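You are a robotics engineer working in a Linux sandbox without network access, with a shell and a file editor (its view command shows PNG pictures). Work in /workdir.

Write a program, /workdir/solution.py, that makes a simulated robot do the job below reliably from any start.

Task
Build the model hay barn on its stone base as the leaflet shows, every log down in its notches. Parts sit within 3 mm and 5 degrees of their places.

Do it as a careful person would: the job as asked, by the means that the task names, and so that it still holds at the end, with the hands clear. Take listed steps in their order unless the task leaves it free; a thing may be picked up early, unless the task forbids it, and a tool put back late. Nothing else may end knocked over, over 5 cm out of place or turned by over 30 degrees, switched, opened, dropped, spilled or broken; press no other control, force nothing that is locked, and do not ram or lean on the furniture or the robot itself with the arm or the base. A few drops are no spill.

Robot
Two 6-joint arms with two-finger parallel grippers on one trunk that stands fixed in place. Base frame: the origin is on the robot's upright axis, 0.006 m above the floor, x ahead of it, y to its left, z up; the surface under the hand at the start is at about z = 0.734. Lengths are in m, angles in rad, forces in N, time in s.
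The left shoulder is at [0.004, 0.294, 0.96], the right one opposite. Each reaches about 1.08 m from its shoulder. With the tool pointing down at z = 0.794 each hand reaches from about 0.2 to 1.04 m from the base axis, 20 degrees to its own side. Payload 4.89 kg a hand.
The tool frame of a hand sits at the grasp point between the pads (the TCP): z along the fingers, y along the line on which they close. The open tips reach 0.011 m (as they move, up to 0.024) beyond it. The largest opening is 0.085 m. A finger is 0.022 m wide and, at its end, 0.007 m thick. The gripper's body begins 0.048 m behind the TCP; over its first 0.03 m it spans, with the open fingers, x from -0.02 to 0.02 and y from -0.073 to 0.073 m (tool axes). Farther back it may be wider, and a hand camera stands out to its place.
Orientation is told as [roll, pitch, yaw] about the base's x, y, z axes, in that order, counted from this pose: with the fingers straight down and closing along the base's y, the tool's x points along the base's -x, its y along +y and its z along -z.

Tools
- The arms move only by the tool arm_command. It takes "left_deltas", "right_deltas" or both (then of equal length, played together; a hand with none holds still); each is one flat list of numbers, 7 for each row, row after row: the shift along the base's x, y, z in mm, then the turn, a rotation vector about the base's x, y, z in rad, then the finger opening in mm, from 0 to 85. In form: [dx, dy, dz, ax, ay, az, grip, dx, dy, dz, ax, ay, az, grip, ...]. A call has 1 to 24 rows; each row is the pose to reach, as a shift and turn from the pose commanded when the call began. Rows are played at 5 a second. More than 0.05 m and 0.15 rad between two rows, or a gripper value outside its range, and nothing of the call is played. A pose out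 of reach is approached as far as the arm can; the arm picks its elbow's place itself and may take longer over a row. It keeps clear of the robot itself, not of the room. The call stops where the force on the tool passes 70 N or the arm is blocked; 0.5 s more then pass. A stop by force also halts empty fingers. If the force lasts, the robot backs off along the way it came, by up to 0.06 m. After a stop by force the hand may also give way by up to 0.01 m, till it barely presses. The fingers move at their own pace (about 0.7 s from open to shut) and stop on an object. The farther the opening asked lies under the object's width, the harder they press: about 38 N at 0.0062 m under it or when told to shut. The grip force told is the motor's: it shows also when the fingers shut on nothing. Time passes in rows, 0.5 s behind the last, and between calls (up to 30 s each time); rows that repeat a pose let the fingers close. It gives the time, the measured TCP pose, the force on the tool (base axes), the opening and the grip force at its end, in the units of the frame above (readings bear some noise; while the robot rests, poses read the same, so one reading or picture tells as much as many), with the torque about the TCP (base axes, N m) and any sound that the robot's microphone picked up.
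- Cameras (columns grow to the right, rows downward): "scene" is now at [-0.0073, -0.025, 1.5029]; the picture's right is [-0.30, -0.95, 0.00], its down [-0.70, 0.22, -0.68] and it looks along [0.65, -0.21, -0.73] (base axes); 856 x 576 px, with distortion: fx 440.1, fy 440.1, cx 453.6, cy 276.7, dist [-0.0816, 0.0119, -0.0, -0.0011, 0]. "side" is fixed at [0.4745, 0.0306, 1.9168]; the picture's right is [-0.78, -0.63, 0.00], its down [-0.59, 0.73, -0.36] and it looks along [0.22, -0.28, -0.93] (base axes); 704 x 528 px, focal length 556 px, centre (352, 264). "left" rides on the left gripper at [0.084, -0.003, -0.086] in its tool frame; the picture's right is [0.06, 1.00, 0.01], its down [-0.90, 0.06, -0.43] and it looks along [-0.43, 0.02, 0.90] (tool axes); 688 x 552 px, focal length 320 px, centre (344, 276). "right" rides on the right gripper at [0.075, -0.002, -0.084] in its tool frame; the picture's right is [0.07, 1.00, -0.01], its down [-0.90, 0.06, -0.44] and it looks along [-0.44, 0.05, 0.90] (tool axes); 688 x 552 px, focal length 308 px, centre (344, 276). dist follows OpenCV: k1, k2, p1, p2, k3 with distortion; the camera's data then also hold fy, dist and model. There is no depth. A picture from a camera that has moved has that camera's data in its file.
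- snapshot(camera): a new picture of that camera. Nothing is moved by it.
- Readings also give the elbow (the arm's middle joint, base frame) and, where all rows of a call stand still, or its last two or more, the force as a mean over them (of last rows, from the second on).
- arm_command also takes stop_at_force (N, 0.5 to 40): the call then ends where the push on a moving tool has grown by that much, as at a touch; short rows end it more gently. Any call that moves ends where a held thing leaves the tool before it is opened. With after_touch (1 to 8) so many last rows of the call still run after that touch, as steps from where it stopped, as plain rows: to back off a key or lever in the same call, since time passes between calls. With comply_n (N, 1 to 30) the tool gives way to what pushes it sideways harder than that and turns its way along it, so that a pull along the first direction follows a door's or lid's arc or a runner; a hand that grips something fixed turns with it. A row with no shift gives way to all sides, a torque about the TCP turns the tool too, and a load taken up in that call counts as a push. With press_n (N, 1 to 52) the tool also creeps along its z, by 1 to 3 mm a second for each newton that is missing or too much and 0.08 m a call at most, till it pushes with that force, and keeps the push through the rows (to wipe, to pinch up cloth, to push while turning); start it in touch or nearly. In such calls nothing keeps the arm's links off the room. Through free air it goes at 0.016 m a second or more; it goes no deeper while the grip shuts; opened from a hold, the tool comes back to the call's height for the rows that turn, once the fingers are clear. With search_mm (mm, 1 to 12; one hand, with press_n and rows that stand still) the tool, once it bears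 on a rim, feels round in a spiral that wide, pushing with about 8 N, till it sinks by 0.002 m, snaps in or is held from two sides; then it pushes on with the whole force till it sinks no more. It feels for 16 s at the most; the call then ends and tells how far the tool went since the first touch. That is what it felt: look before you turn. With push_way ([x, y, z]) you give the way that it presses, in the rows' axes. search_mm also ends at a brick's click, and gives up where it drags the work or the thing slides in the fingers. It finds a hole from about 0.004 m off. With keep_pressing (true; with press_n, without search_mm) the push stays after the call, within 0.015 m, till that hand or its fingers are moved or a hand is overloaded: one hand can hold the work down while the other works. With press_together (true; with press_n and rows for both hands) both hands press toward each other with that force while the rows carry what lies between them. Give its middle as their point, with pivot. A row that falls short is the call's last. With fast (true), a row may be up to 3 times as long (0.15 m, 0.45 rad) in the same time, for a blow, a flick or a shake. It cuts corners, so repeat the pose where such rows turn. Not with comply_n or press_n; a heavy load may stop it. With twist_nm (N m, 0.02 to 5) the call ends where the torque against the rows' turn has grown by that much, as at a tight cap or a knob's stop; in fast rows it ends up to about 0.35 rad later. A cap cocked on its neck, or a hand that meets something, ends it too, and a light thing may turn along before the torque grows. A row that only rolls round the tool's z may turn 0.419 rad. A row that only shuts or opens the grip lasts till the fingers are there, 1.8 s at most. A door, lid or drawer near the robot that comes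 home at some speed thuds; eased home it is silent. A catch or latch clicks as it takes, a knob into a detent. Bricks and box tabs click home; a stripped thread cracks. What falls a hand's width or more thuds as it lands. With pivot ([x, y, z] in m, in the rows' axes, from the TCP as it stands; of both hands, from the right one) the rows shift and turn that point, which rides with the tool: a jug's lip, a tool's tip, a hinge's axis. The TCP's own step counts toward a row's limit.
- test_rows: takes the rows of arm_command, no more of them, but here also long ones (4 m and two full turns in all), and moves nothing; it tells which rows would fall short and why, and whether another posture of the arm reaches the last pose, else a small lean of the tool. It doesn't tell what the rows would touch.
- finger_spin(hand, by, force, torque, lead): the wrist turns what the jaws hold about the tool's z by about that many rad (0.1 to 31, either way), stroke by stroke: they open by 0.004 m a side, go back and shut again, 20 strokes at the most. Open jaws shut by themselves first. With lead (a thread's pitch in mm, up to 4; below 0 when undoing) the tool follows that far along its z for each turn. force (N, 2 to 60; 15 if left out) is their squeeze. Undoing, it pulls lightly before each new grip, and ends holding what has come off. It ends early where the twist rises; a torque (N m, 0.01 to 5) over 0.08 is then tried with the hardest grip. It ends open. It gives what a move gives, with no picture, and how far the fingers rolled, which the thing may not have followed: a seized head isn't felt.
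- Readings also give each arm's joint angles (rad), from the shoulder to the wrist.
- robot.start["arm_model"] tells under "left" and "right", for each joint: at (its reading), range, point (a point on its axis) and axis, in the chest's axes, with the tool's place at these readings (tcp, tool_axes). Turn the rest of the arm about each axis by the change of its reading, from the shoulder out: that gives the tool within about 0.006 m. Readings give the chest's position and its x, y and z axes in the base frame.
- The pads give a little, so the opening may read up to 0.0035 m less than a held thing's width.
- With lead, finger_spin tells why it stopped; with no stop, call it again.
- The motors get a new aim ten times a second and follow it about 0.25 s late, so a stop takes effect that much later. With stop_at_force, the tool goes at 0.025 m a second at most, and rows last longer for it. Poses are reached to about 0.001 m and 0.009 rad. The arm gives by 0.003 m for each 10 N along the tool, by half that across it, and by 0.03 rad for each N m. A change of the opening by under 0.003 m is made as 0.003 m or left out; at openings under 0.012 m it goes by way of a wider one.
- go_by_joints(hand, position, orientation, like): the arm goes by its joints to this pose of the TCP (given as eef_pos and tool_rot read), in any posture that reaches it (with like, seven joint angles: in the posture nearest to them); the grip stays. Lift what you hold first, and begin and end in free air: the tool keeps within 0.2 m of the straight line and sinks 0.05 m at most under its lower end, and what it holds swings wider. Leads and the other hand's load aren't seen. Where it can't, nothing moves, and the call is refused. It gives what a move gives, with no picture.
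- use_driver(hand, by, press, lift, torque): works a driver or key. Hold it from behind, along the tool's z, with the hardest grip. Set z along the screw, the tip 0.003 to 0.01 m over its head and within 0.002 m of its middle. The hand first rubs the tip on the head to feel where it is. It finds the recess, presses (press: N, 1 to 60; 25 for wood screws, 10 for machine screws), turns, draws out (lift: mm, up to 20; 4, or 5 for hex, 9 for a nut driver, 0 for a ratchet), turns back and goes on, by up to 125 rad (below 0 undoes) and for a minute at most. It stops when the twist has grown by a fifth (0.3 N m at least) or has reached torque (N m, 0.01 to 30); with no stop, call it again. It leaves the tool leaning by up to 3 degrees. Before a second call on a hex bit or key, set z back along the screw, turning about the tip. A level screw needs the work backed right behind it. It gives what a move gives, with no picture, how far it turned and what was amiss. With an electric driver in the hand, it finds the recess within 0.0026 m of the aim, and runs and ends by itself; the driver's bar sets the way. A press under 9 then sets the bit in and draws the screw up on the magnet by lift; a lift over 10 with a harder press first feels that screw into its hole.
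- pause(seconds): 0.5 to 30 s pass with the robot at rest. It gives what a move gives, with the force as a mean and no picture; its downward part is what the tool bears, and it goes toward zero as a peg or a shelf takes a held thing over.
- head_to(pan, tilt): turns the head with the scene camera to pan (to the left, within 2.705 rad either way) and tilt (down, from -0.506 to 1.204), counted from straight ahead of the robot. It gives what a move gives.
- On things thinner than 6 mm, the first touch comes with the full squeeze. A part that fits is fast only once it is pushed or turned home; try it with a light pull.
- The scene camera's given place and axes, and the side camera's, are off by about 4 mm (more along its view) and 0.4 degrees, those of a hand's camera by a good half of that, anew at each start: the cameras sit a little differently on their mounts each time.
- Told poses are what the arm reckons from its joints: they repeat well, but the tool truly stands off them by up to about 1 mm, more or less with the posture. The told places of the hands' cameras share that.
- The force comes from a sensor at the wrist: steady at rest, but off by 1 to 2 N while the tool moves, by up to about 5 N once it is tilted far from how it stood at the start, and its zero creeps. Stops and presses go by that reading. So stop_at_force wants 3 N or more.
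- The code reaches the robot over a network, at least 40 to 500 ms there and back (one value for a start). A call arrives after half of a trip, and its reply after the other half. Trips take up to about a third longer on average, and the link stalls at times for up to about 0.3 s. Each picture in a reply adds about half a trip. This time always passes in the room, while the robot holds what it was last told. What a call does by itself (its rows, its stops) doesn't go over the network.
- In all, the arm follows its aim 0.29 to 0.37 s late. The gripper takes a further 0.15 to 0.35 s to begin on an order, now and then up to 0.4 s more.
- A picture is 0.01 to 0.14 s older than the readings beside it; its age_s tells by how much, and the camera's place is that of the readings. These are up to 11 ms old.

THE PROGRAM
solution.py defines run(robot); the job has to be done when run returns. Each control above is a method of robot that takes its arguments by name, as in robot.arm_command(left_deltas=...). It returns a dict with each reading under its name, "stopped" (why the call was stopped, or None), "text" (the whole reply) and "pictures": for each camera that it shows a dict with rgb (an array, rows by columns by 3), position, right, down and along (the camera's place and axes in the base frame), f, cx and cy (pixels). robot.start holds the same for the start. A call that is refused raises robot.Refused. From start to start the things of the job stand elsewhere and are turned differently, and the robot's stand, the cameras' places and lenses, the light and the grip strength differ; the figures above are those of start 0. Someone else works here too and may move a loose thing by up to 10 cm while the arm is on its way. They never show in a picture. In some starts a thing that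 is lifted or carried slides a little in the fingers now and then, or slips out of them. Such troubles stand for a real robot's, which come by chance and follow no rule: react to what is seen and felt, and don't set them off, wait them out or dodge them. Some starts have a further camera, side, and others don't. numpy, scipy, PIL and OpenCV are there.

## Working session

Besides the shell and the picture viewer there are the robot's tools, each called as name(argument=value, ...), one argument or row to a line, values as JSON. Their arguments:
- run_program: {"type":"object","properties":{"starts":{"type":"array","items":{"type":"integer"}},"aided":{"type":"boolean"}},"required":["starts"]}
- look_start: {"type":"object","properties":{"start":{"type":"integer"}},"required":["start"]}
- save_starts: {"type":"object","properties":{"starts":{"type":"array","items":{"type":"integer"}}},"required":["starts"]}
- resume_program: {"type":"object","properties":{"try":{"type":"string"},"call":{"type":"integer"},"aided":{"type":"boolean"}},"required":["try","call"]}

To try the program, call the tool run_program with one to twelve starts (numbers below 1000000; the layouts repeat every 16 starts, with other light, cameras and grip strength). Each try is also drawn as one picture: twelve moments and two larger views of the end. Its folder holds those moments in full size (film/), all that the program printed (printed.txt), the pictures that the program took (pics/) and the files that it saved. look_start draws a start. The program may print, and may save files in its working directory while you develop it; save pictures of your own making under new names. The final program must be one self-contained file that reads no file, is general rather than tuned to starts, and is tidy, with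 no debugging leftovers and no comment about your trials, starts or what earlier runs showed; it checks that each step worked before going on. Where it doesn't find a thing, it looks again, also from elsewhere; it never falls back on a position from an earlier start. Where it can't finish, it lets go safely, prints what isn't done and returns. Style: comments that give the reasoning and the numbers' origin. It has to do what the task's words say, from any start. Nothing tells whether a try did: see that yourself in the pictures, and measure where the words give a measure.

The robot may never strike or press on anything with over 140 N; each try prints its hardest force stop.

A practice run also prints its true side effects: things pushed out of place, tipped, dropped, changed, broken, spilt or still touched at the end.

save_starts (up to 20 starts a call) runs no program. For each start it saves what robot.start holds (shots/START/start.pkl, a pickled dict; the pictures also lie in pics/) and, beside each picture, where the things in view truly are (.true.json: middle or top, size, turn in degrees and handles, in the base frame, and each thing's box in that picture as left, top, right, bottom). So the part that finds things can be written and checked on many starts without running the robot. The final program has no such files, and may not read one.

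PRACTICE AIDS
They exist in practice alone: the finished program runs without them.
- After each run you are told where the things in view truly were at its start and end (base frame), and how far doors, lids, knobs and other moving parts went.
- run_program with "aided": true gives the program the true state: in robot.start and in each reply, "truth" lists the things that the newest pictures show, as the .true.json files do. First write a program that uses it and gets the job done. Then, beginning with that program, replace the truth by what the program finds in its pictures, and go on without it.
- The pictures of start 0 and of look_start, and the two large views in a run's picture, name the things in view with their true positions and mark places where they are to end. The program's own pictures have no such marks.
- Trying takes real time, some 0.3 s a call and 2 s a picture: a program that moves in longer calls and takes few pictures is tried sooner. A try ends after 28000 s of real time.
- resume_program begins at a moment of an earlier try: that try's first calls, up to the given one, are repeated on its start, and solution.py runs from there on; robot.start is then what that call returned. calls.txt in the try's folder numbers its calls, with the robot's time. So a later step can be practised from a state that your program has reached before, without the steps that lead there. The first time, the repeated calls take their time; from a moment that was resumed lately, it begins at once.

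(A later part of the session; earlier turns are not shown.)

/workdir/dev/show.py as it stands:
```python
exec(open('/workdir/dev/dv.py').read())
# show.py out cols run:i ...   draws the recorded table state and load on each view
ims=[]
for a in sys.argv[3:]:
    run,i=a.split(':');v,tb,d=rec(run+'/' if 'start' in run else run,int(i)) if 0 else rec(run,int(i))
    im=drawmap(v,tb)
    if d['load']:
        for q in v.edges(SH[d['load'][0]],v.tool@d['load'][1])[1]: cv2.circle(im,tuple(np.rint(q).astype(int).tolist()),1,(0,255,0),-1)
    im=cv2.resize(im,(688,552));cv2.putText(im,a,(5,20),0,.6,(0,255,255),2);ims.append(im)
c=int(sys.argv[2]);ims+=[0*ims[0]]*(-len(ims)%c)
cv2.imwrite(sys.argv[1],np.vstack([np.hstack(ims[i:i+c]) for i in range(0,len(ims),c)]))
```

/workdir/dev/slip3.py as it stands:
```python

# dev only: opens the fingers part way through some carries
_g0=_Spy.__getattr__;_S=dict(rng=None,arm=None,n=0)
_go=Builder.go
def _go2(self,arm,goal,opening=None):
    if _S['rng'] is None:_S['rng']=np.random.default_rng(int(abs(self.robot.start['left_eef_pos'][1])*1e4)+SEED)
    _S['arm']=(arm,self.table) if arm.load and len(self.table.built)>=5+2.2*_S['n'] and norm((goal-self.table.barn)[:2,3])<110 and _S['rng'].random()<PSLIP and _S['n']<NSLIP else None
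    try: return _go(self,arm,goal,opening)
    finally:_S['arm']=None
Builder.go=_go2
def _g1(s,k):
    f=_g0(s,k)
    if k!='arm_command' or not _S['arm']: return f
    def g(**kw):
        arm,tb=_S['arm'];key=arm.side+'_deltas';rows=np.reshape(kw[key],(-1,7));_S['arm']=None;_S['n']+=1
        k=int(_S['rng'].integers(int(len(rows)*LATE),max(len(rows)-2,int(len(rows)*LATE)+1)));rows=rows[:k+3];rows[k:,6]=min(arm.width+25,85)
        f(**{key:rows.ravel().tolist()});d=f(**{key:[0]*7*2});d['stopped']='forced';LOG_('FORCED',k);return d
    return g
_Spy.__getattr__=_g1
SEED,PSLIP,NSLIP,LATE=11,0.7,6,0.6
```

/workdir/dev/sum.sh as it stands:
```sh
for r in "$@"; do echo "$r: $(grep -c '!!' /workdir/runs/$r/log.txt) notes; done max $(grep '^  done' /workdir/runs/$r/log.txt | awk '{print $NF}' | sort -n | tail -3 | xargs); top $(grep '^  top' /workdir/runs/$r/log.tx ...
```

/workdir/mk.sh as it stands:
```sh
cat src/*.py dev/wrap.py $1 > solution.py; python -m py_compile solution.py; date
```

run_program(
  starts=[460,461,462,463,464,465,466,467,468,470],
)

```text
start 460: the program ran to its end; ended at 895 s after 402 calls; force stops 0; side effects: none; picture: runs/034_start460/film.png
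truly, at the start (base frame, m): barn base middle [0.768, -0.139, 0.749], turned -105.0 degrees; short log middle [0.894, -0.574, 0.743], turned 69.0 degrees; short log middle [0.773, 0.056, 0.743], turned 178.0 degrees; long log middle [1.025, -0.42, 0.743], turned -29.0 degrees; long log middle [0.692, -0.37, 0.743], turned 165.0 degrees; short log middle [0.686, 0.125, 0.743], turned 26.0 degrees; short log middle [0.569, -0.494, 0.743], turned 25.0 degrees; long log middle [0.688, -0.31, 0.743], turned -13.0 degrees; long log middle [0.831, 0.2, 0.743], turned -8.0 degrees; short log middle [0.918, -0.459, 0.743], turned 5.0 degrees; short log middle [0.722, -0.467, 0.743], turned -10.0 degrees; long log middle [0.823, 0.367, 0.743], turned -180.0 degrees; long log middle [1.09, -0.543, 0.743], turned -151.0 degrees; long log middle [0.715, -0.556, 0.743], turned 177.0 degrees; gable middle [0.882, 0.242, 0.754], turned -5.0 degrees; roof panel middle [0.973, 0.038, 0.742], turned -91.0 degrees
truly, at the end (base frame, m): barn base middle [0.768, -0.139, 0.749], turned -105.0 degrees; short log middle [0.785, -0.075, 0.81], turned -15.0 degrees; short log middle [0.785, -0.075, 0.765], turned 165.0 degrees; long log middle [0.811, -0.15, 0.822], turned 75.0 degrees; long log middle [0.811, -0.149, 0.776], turned -105.0 degrees; short log middle [0.785, -0.075, 0.788], turned -15.0 degrees; short log middle [0.751, -0.202, 0.81], turned -15.0 degrees; long log middle [0.726, -0.127, 0.776], turned 75.0 degrees; long log middle [0.725, -0.127, 0.799], turned -105.0 degrees; short log middle [0.751, -0.202, 0.788], turned -15.0 degrees; short log middle [0.751, -0.202, 0.765], turned -15.0 degrees; long log middle [0.725, -0.127, 0.822], turned 75.0 degrees;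 long log middle [0.768, -0.139, 0.867], turned -105.0 degrees; long log middle [0.81, -0.15, 0.799], turned -105.0 degrees; gable middle [0.785, -0.075, 0.844], turned -15.0 degrees; roof panel middle [0.82, -0.152, 0.86], turned -105.0 degrees
a long log slipped out
a long log slipped out
the roof panel doesn't lie as it did
The barn is built.

start 461: the program ran to its end; ended at 798 s after 349 calls; force stops 0; side effects: none; picture: runs/034_start461/film.png
truly, at the start (base frame, m): barn base middle [0.656, -0.274, 0.763], turned -5.0 degrees; short log middle [0.843, -0.522, 0.758], turned 50.0 degrees; short log middle [0.724, 0.074, 0.758], turned 3.0 degrees; long log middle [0.648, -0.629, 0.758], turned 8.0 degrees; long log middle [0.661, -0.502, 0.758], turned -18.0 degrees; short log middle [0.65, -0.565, 0.758], turned 2.0 degrees; short log middle [0.559, -0.736, 0.758], turned -132.0 degrees; long log middle [0.589, -0.407, 0.758], turned -16.0 degrees; long log middle [0.829, -0.749, 0.758], turned 148.0 degrees; short log middle [0.937, -0.7, 0.758], turned -86.0 degrees; short log middle [0.712, -0.855, 0.758], turned 3.0 degrees; long log middle [0.709, -0.007, 0.758], turned -10.0 degrees; long log middle [0.714, -0.05, 0.758], turned -11.0 degrees; long log middle [0.745, -0.138, 0.758], turned -11.0 degrees; gable middle [0.747, 0.144, 0.769], turned -12.0 degrees; roof panel middle [0.969, 0.021, 0.757], turned -41.0 degrees
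truly, at the end (base frame, m): barn base middle [0.656, -0.274, 0.763], turned -5.0 degrees; short log middle [0.721, -0.28, 0.802], turned 85.0 degrees; short log middle [0.59, -0.268, 0.78], turned -95.0 degrees; long log middle [0.652, -0.318, 0.836], turned -5.0 degrees; long log middle [0.652, -0.318, 0.814], turned -5.0 degrees; short log middle [0.722, -0.28, 0.78], turned 85.0 degrees; short log middle [0.59, -0.268, 0.802], turned 85.0 degrees; long log middle [0.652, -0.318, 0.791], turned -5.0 degrees; long log middle [0.656, -0.273, 0.881], turned 175.0 degrees; short log middle [0.59, -0.268, 0.825], turned 85.0 degrees; short log middle [0.721, -0.28, 0.825], turned 85.0 degrees; long log middle [0.66, -0.23, 0.836], turned -5.0 degrees; long log middle [0.66, -0.23, 0.814], turned -5.0 degrees; long log middle [0.66, -0.23, 0.791], turned -5.0 degrees; gable middle [0.59, -0.267, 0.859], turned -95.0 degrees; roof panel middle [0.65, -0.326, 0.875], turned -5.0 degrees
the fingers didn't get hold of the short log
The barn is built.

start 462: the program ran to its end; ended at 628 s after 309 calls; force stops 0; side effects: none; picture: runs/034_start462/film.png
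truly, at the start (base frame, m): barn base middle [0.603, -0.153, 0.755], turned 3.0 degrees; short log middle [0.691, 0.137, 0.75], turned 9.0 degrees; short log middle [0.739, -0.437, 0.75], turned -16.0 degrees; long log middle [0.512, -0.51, 0.75], turned -5.0 degrees; long log middle [0.702, -0.362, 0.75], turned -18.0 degrees; short log middle [0.855, -0.644, 0.75], turned 87.0 degrees; short log middle [0.706, -0.576, 0.75], turned -16.0 degrees; long log middle [0.724, -0.296, 0.75], turned -8.0 degrees; long log middle [0.688, 0.182, 0.75], turned 4.0 degrees; short log middle [0.931, -0.376, 0.75], turned -10.0 degrees; short log middle [0.715, -0.501, 0.75], turned -2.0 degrees; long log middle [0.909, -0.527, 0.75], turned 167.0 degrees; long log middle [0.716, 0.069, 0.75], turned 9.0 degrees; long log middle [0.721, -0.004, 0.75], turned -2.0 degrees; gable middle [0.695, 0.284, 0.761], turned -19.0 degrees; roof panel middle [0.905, 0.134, 0.749], turned -105.0 degrees
truly, at the end (base frame, m): barn base middle [0.603, -0.153, 0.755], turned 3.0 degrees; short log middle [0.668, -0.15, 0.771], turned -87.0 degrees; short log middle [0.537, -0.157, 0.771], turned 93.0 degrees; long log middle [0.605, -0.197, 0.828], turned 3.0 degrees; long log middle [0.605, -0.198, 0.805], turned 3.0 degrees; short log middle [0.536, -0.157, 0.817], turned -87.0 degrees; short log middle [0.668, -0.15, 0.817], turned 93.0 degrees; long log middle [0.605, -0.197, 0.783], turned 3.0 degrees; long log middle [0.6, -0.109, 0.828], turned 3.0 degrees; short log middle [0.669, -0.15, 0.794], turned 93.0 degrees; short log middle [0.537, -0.156, 0.794], turned 93.0 degrees; long log middle [0.603, -0.153, 0.873], turned -177.0 degrees; long log middle [0.6, -0.11, 0.805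], turned 3.0 degrees; long log middle [0.601, -0.109, 0.783], turned 3.0 degrees; gable middle [0.668, -0.15, 0.851], turned -87.0 degrees; roof panel middle [0.606, -0.207, 0.867], turned 3.0 degrees
The barn is built.

start 463: the program ran to its end; ended at 768 s after 402 calls; force stops 0; side effects: none; picture: runs/034_start463/film.png
truly, at the start (base frame, m): barn base middle [0.812, -0.164, 0.764], turned -102.0 degrees; short log middle [0.794, -0.709, 0.759], turned 81.0 degrees; short log middle [0.692, -0.689, 0.759], turned 79.0 degrees; long log middle [0.703, -0.516, 0.759], turned -168.0 degrees; long log middle [0.719, -0.414, 0.759], turned -5.0 degrees; short log middle [0.838, -0.385, 0.759], turned 170.0 degrees; short log middle [0.798, -0.583, 0.759], turned -25.0 degrees; long log middle [0.942, -0.681, 0.759], turned 69.0 degrees; long log middle [0.974, -0.55, 0.759], turned 173.0 degrees; short log middle [1.025, -0.461, 0.759], turned -21.0 degrees; short log middle [0.706, 0.087, 0.759], turned -16.0 degrees; long log middle [0.935, 0.347, 0.759], turned -179.0 degrees; long log middle [0.758, 0.021, 0.759], turned 0.0 degrees; long log middle [0.64, -0.116, 0.759], turned 64.0 degrees; gable middle [0.793, 0.157, 0.77], turned -8.0 degrees; roof panel middle [1.05, 0.137, 0.758], turned 157.0 degrees
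truly, at the end (base frame, m): barn base middle [0.812, -0.164, 0.764], turned -102.0 degrees; short log middle [0.798, -0.229, 0.826], turned 168.0 degrees; short log middle [0.827, -0.099, 0.803], turned 168.0 degrees; long log middle [0.856, -0.174, 0.815], turned -103.0 degrees; long log middle [0.855, -0.174, 0.792], turned 77.0 degrees; short log middle [0.798, -0.228, 0.781], turned 167.0 degrees; short log middle [0.798, -0.228, 0.803], turned -12.0 degrees; long log middle [0.812, -0.164, 0.882], turned 77.0 degrees; long log middle [0.855, -0.174, 0.837], turned -103.0 degrees; short log middle [0.827, -0.1, 0.826], turned -12.0 degrees; short log middle [0.827, -0.099, 0.781], turned -13.0 degrees; long log middle [0.77, -0.155, 0.837], turned 77.0 degrees; long log middle [0.77, -0.155, 0.815], turned 77.0 degrees; long log middle [0.769, -0.154, 0.792], turned 77.0 degrees; gable middle [0.826, -0.1, 0.86], turned -13.0 degrees; roof panel middle [0.864, -0.175, 0.876], turned -103.0 degrees
a long log slipped out
the long log doesn't lie as it did
a long log slipped out
The barn is built.

start 464: the program ran to its end; ended at 605 s after 313 calls; force stops 0; side effects: none; picture: runs/034_start464/film.png
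truly, at the start (base frame, m): barn base middle [0.599, -0.148, 0.75], turned 135.0 degrees; short log middle [0.741, 0.115, 0.745], turned -176.0 degrees; short log middle [0.782, -0.477, 0.745], turned -26.0 degrees; long log middle [0.674, -0.697, 0.745], turned 171.0 degrees; long log middle [0.68, -0.646, 0.745], turned 180.0 degrees; short log middle [0.849, -0.611, 0.745], turned -2.0 degrees; short log middle [0.651, -0.579, 0.745], turned 3.0 degrees; long log middle [0.679, -0.514, 0.745], turned 165.0 degrees; long log middle [0.984, -0.568, 0.745], turned -67.0 degrees; short log middle [0.911, -0.711, 0.745], turned 148.0 degrees; short log middle [0.67, -0.33, 0.745], turned -165.0 degrees; long log middle [0.737, 0.064, 0.745], turned -6.0 degrees; long log middle [0.719, 0.004, 0.745], turned 1.0 degrees; long log middle [0.783, -0.257, 0.745], turned -87.0 degrees; gable middle [0.652, 0.162, 0.756], turned -173.0 degrees; roof panel middle [0.907, 0.07, 0.744], turned -84.0 degrees
truly, at the end (base frame, m): barn base middle [0.599, -0.148, 0.75], turned 136.0 degrees; short log middle [0.552, -0.101, 0.767], turned -135.0 degrees; short log middle [0.646, -0.193, 0.789], turned 46.0 degrees; long log middle [0.63, -0.116, 0.823], turned 136.0 degrees; long log middle [0.568, -0.179, 0.823], turned 136.0 degrees; short log middle [0.646, -0.194, 0.812], turned 46.0 degrees; short log middle [0.552, -0.101, 0.789], turned 46.0 degrees; long log middle [0.568, -0.179, 0.801], turned 136.0 degrees; long log middle [0.598, -0.147, 0.868], turned -44.0 degrees; short log middle [0.551, -0.101, 0.812], turned -134.0 degrees; short log middle [0.646, -0.194, 0.767], turned -135.0 degrees; long log middle [0.568, -0.179, 0.778], turned -44.0 degrees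; long log middle [0.63, -0.116, 0.778], turned -45.0 degrees; long log middle [0.63, -0.116, 0.801], turned -44.0 degrees; gable middle [0.551, -0.101, 0.846], turned -134.0 degrees; roof panel middle [0.562, -0.185, 0.862], turned -44.0 degrees
The barn is built.

start 465: the program ran to its end; ended at 727 s after 351 calls; force stops 0; side effects: none; picture: runs/034_start465/film.png
truly, at the start (base frame, m): barn base middle [0.745, -0.024, 0.754], turned -88.0 degrees; short log middle [1.091, -0.401, 0.749], turned -32.0 degrees; short log middle [0.707, -0.503, 0.749], turned 13.0 degrees; long log middle [0.806, -0.308, 0.749], turned 8.0 degrees; long log middle [0.746, 0.166, 0.749], turned 9.0 degrees; short log middle [0.764, -0.187, 0.749], turned 171.0 degrees; short log middle [0.725, -0.253, 0.749], turned 177.0 degrees; long log middle [0.749, 0.243, 0.749], turned 5.0 degrees; long log middle [0.481, 0.287, 0.749], turned 4.0 degrees; short log middle [1.025, -0.28, 0.749], turned -152.0 degrees; short log middle [0.577, 0.079, 0.749], turned -116.0 degrees; long log middle [0.959, -0.461, 0.749], turned -59.0 degrees; long log middle [0.75, -0.418, 0.749], turned 179.0 degrees; long log middle [0.567, -0.407, 0.749], turned 41.0 degrees; gable middle [0.689, 0.452, 0.76], turned 162.0 degrees; roof panel middle [0.962, 0.356, 0.748], turned -30.0 degrees
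truly, at the end (base frame, m): barn base middle [0.745, -0.024, 0.754], turned -88.0 degrees; short log middle [0.744, 0.042, 0.815], turned 1.0 degrees; short log middle [0.744, 0.042, 0.793], turned 2.0 degrees; long log middle [0.789, -0.023, 0.804], turned 92.0 degrees; long log middle [0.702, -0.025, 0.781], turned -89.0 degrees; short log middle [0.747, -0.09, 0.77], turned -178.0 degrees; short log middle [0.747, -0.09, 0.793], turned -178.0 degrees; long log middle [0.79, -0.022, 0.781], turned -88.0 degrees; long log middle [0.701, -0.025, 0.804], turned -88.0 degrees; short log middle [0.747, -0.09, 0.815], turned -179.0 degrees; short log middle [0.744, 0.042, 0.77], turned -178.0 degrees; long log middle [0.745, -0.024, 0.872], turned 91.0 degrees; long log middle [0.701, -0.025, 0.827], turned -89.0 degrees; long log middle [0.789, -0.023, 0.827], turned 91.0 degrees; gable middle [0.746, -0.09, 0.849], turned -179.0 degrees; roof panel middle [0.692, -0.024, 0.865], turned -89.0 degrees
the short log doesn't lie as it did
The barn is built.

start 466: the program ran to its end; ended at 700 s after 345 calls; force stops 0; side effects: none; picture: runs/034_start466/film.png
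truly, at the start (base frame, m): barn base middle [0.658, -0.166, 0.754], turned -2.0 degrees; short log middle [0.792, -0.573, 0.749], turned -32.0 degrees; short log middle [0.592, -0.366, 0.749], turned 18.0 degrees; long log middle [0.547, -0.479, 0.749], turned 165.0 degrees; long log middle [0.658, 0.109, 0.749], turned -176.0 degrees; short log middle [0.846, -0.666, 0.749], turned 178.0 degrees; short log middle [0.956, -0.53, 0.749], turned 13.0 degrees; long log middle [0.817, -0.434, 0.749], turned -152.0 degrees; long log middle [0.671, 0.158, 0.749], turned -171.0 degrees; short log middle [0.642, -0.667, 0.749], turned 83.0 degrees; short log middle [0.629, -0.558, 0.749], turned -20.0 degrees; long log middle [0.53, -0.611, 0.749], turned -72.0 degrees; long log middle [0.667, 0.051, 0.749], turned 10.0 degrees; long log middle [0.782, -0.018, 0.749], turned 4.0 degrees; gable middle [0.82, 0.216, 0.76], turned -90.0 degrees; roof panel middle [0.991, 0.185, 0.748], turned 161.0 degrees
truly, at the end (base frame, m): barn base middle [0.658, -0.166, 0.754], turned -2.0 degrees; short log middle [0.724, -0.169, 0.793], turned 88.0 degrees; short log middle [0.592, -0.164, 0.77], turned 88.0 degrees; long log middle [0.656, -0.211, 0.827], turned 178.0 degrees; long log middle [0.66, -0.123, 0.804], turned 178.0 degrees; short log middle [0.592, -0.164, 0.815], turned -92.0 degrees; short log middle [0.724, -0.169, 0.815], turned 88.0 degrees; long log middle [0.657, -0.211, 0.804], turned 178.0 degrees; long log middle [0.66, -0.123, 0.827], turned 178.0 degrees; short log middle [0.592, -0.164, 0.793], turned -92.0 degrees; short log middle [0.724, -0.169, 0.77], turned 88.0 degrees; long log middle [0.657, -0.167, 0.872], turned -2.0 degrees; long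 log middle [0.656, -0.211, 0.781], turned -2.0 degrees; long log middle [0.659, -0.123, 0.781], turned -2.0 degrees; gable middle [0.724, -0.169, 0.849], turned -92.0 degrees; roof panel middle [0.66, -0.113, 0.865], turned 178.0 degrees
the long log doesn't lie as it did
The barn is built.

start 467: the program ran to its end; ended at 734 s after 362 calls; force stops 0; side effects: none; picture: runs/034_start467/film.png
truly, at the start (base frame, m): barn base middle [0.696, -0.103, 0.748], turned -82.0 degrees; short log middle [0.963, -0.359, 0.743], turned 154.0 degrees; short log middle [0.642, -0.361, 0.743], turned 10.0 degrees; long log middle [0.701, -0.449, 0.743], turned 155.0 degrees; long log middle [0.73, 0.109, 0.743], turned 1.0 degrees; short log middle [0.694, 0.063, 0.743], turned 5.0 degrees; short log middle [0.605, -0.626, 0.743], turned -64.0 degrees; long log middle [0.563, -0.501, 0.743], turned 174.0 degrees; long log middle [0.676, 0.151, 0.743], turned -173.0 degrees; short log middle [0.706, 0.209, 0.743], turned 172.0 degrees; short log middle [0.699, -0.292, 0.743], turned 12.0 degrees; long log middle [0.752, -0.593, 0.743], turned -135.0 degrees; long log middle [0.969, -0.534, 0.743], turned 88.0 degrees; long log middle [0.872, -0.484, 0.743], turned 93.0 degrees; gable middle [0.668, 0.282, 0.754], turned 16.0 degrees; roof panel middle [0.889, 0.135, 0.742], turned -95.0 degrees
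truly, at the end (base frame, m): barn base middle [0.696, -0.103, 0.748], turned -82.0 degrees; short log middle [0.705, -0.168, 0.81], turned -172.0 degrees; short log middle [0.705, -0.168, 0.787], turned 8.0 degrees; long log middle [0.652, -0.108, 0.799], turned -82.0 degrees; long log middle [0.74, -0.097, 0.776], turned -82.0 degrees; short log middle [0.687, -0.037, 0.765], turned 8.0 degrees; short log middle [0.687, -0.037, 0.81], turned 8.0 degrees; long log middle [0.74, -0.097, 0.799], turned -82.0 degrees; long log middle [0.653, -0.109, 0.776], turned 98.0 degrees; short log middle [0.687, -0.037, 0.787], turned -172.0 degrees; short log middle [0.705, -0.168, 0.765], turned 8.0 degrees; long log middle [0.652, -0.109, 0.821], turned -82.0 degrees; long log middle [0.695, -0.103, 0.866], turned -82.0 degrees; long log middle [0.739, -0.097, 0.821], turned -82.0 degrees; gable middle [0.686, -0.038, 0.844], turned 8.0 degrees; roof panel middle [0.642, -0.11, 0.86], turned -82.0 degrees
a long log slipped out
a long log slipped out
The barn is built.

start 468: the program ran to its end; ended at 677 s after 325 calls; force stops 0; side effects: none; picture: runs/034_start468/film.png
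truly, at the start (base frame, m): barn base middle [0.699, -0.224, 0.749], turned 12.0 degrees; short log middle [0.539, -0.451, 0.744], turned 72.0 degrees; short log middle [0.746, -0.761, 0.744], turned -20.0 degrees; long log middle [0.758, -0.493, 0.744], turned 0.0 degrees; long log middle [0.738, 0.006, 0.744], turned 7.0 degrees; short log middle [0.883, -0.611, 0.744], turned 8.0 degrees; short log middle [0.904, -0.547, 0.744], turned 10.0 degrees; long log middle [0.892, -0.408, 0.744], turned -17.0 degrees; long log middle [0.655, -0.637, 0.744], turned 11.0 degrees; short log middle [1.014, -0.697, 0.744], turned 105.0 degrees; short log middle [0.708, -0.56, 0.744], turned 8.0 degrees; long log middle [0.764, 0.059, 0.744], turned 0.0 degrees; long log middle [0.772, 0.103, 0.744], turned -4.0 degrees; long log middle [0.82, -0.042, 0.744], turned 4.0 degrees; gable middle [0.797, 0.213, 0.755], turned -8.0 degrees; roof panel middle [1.012, 0.096, 0.743], turned -26.0 degrees
truly, at the end (base frame, m): barn base middle [0.699, -0.224, 0.749], turned 12.0 degrees; short log middle [0.634, -0.238, 0.766], turned 102.0 degrees; short log middle [0.635, -0.238, 0.811], turned -78.0 degrees; long log middle [0.709, -0.268, 0.8], turned 12.0 degrees; long log middle [0.69, -0.181, 0.8], turned 12.0 degrees; short log middle [0.635, -0.238, 0.788], turned -78.0 degrees; short log middle [0.764, -0.211, 0.788], turned -78.0 degrees; long log middle [0.709, -0.268, 0.777], turned 12.0 degrees; long log middle [0.7, -0.225, 0.867], turned 12.0 degrees; short log middle [0.764, -0.211, 0.811], turned 102.0 degrees; short log middle [0.764, -0.211, 0.766], turned -78.0 degrees; long log middle [0.69, -0.182, 0.822], turned 12.0 degrees; long log middle [0.709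, -0.268, 0.822], turned 12.0 degrees; long log middle [0.69, -0.182, 0.777], turned 12.0 degrees; gable middle [0.635, -0.238, 0.845], turned -78.0 degrees; roof panel middle [0.689, -0.173, 0.861], turned 12.0 degrees
The barn is built.

start 470: the program ran to its end; ended at 758 s after 372 calls; force stops 0; side effects: none; picture: runs/034_start470/film.png
truly, at the start (base frame, m): barn base middle [0.71, -0.114, 0.749], turned -85.0 degrees; short log middle [0.757, 0.055, 0.744], turned 179.0 degrees; short log middle [0.609, -0.572, 0.744], turned 24.0 degrees; long log middle [0.632, -0.404, 0.744], turned -9.0 degrees; long log middle [0.803, -0.654, 0.744], turned -175.0 degrees; short log middle [0.884, -0.538, 0.744], turned -1.0 degrees; short log middle [0.952, -0.382, 0.744], turned -2.0 degrees; long log middle [0.713, -0.281, 0.744], turned -6.0 degrees; long log middle [0.75, 0.205, 0.744], turned -179.0 degrees; short log middle [0.922, -0.474, 0.744], turned -19.0 degrees; short log middle [0.621, -0.444, 0.744], turned -9.0 degrees; long log middle [0.833, 0.144, 0.744], turned -6.0 degrees; long log middle [0.747, 0.099, 0.744], turned -4.0 degrees; long log middle [0.721, -0.329, 0.744], turned 177.0 degrees; gable middle [0.695, 0.28, 0.755], turned 13.0 degrees; roof panel middle [1.037, 0.217, 0.743], turned 91.0 degrees
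truly, at the end (base frame, m): barn base middle [0.71, -0.114, 0.749], turned -85.0 degrees; short log middle [0.704, -0.049, 0.766], turned -176.0 degrees; long log middle [0.666, -0.118, 0.822], turned 94.0 degrees; long log middle [0.71, -0.114, 0.867], turned -86.0 degrees; short log middle [0.705, -0.049, 0.788], turned 4.0 degrees; short log middle [0.715, -0.18, 0.766], turned 5.0 degrees; long log middle [0.666, -0.118, 0.777], turned 95.0 degrees; long log middle [0.754, -0.111, 0.822], turned 94.0 degrees; short log middle [0.715, -0.18, 0.788], turned 4.0 degrees; short log middle [0.705, -0.048, 0.811], turned 4.0 degrees; long log middle [0.754, -0.111, 0.8], turned -86.0 degrees; long log middle [0.754, -0.111, 0.777], turned -85.0 degrees; long log middle [0.666, -0.118, 0.8], turned -86.0 degrees; gable middle [0.704, -0.048, 0.845], turned 4.0 degrees; roof panel middle [0.656, -0.118, 0.861], turned -85.0 degrees; gable middle [0.715, -0.18, 0.845], turned 4.0 degrees
the long log doesn't lie as it did
The barn is built.
```

```bash
cd /workdir/runs; sh ../dev/sum.sh 034*; for r in 034*; do echo $r $(grep '^  top' $r/log.txt | tail -2 | sed 's/.*\[//;s/\]/ |/' | xargs); done; cd ..; python dev/show.py v/a.png 3 $(for s in 460 463 470; do echo 034_start$s:$(grep -o 'view [0-9]*' runs/034_start$s/log.txt | tail -1 | cut -d' ' -f2); done)
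```

```text
034_start460: 4 notes; done max 1.1 1.2 1.3; top T0.84/1.0 T0.78/0.8 T0.83/1.3
034_start461: 2 notes; done max 1.3 1.3 1.4; top T0.87/1.4 T0.76/1.7 T0.77/1.3
034_start462: 1 notes; done max 1.2 1.5 1.9; top T0.87/0.8 T0.84/0.7 T0.82/0.9
034_start463: 4 notes; done max 1.2 1.3 1.4; top T0.85/1.1 T0.82/0.8 T0.84/0.6
034_start464: 1 notes; done max 1.4 1.5 1.9; top T0.87/1.3 T0.81/2.2 T0.77/2.0
034_start465: 2 notes; done max 1.4 1.4 1.8; top T0.82/1.1 T0.8/1.4 T0.77/1.3
034_start466: 2 notes; done max 1.1 1.2 1.3; top T0.86/0.7 T0.78/1.1 T0.8/0.8
034_start467: 3 notes; done max 1.3 1.4 1.6; top T0.82/1.3 T0.86/1.2 T0.85/1.1
034_start468: 1 notes; done max 1.3 1.4 1.5; top T0.86/1.3 T0.76/0.9 T0.77/1.2
034_start470: 2 notes; done max 1.1 1.1 1.3; top T0.79/0.7 T0.83/1.1 T0.82/0.8
034_start460 0.5 0.1 -0.4 -0.2 0.2 -0.2 | -0.7 0.3 -0.4 0.1 0. -0.4 |
034_start461 0.4 1.2 -0. -0.3 0.1 0.2 | 0.9 -0.6 -1.2 0.1 0.1 0. |
034_start462 0. 0.2 -0.3 -0.4 0.2 0.3 | -0.2 0.5 -0.8 0.1 0. 0. |
034_start463 -0.5 0.4 -0.1 -0.3 0.2 -0.1 | 0.2 -0.4 -0.5 0.2 0. -0.1 |
034_start464 -0. 0.9 -0. 0. -0.1 1. | -0.3 -1. -0.6 0.2 -0.4 0.6 |
034_start465 0.9 -0.2 -0.5 -0.2 0.2 -0.5 | -0.1 0.5 -0.2 0. 0.2 -0.6 |
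034_start466 0.3 0.6 -0.9 0.2 0.1 0.2 | 0.4 0.1 -0.5 -0.3 0.1 0.3 |
034_start467 0.9 -0.1 -0.7 -0.1 -0.1 -0.4 | 0.3 0.8 -0.3 0. 0. -0.2 |
034_start468 -0. 0.7 -0.3 0. -0.1 -0.1 | 0.5 -0.1 -0.7 -0.5 0.2 0.2 |
034_start470 0.1 0.9 -0.6 -0. -0.1 -0.1 | 0.6 -0.2 -0.6 0.1 0.1 0. |
```

View /workdir/v/a.png

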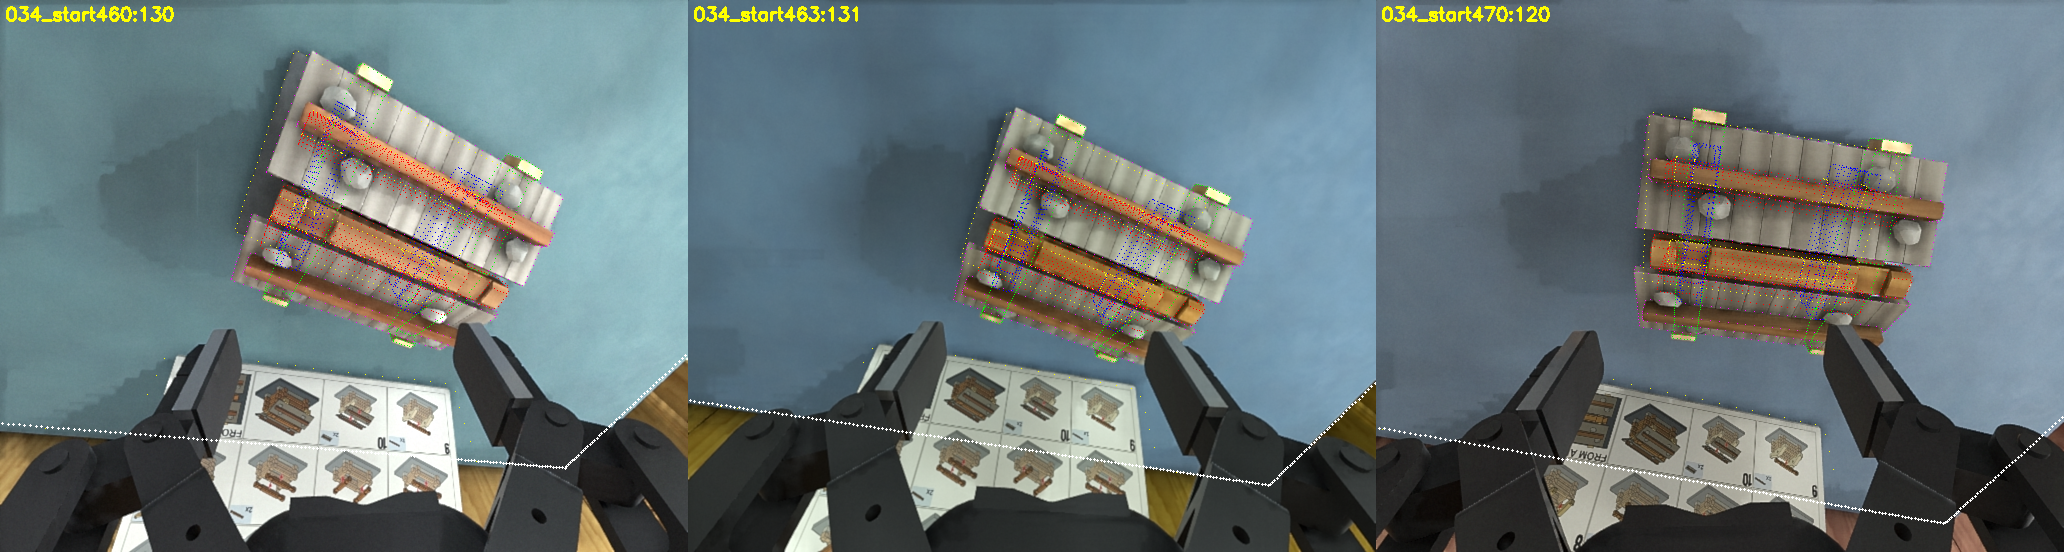

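```bash
cd /workdir; sed "s/>=5+2.2\*_S\['n'\]/>=13+0.8*_S['n']/; s/SEED,PSLIP,NSLIP,LATE=.*/SEED,PSLIP,NSLIP,LATE=23,0.7,5,0.65/" dev/slip3.py > dev/slip4.py; grep -c "13+0.8" dev/slip4.py; sh mk.sh dev/slip4.py
```

```text
1
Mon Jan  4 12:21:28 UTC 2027
```

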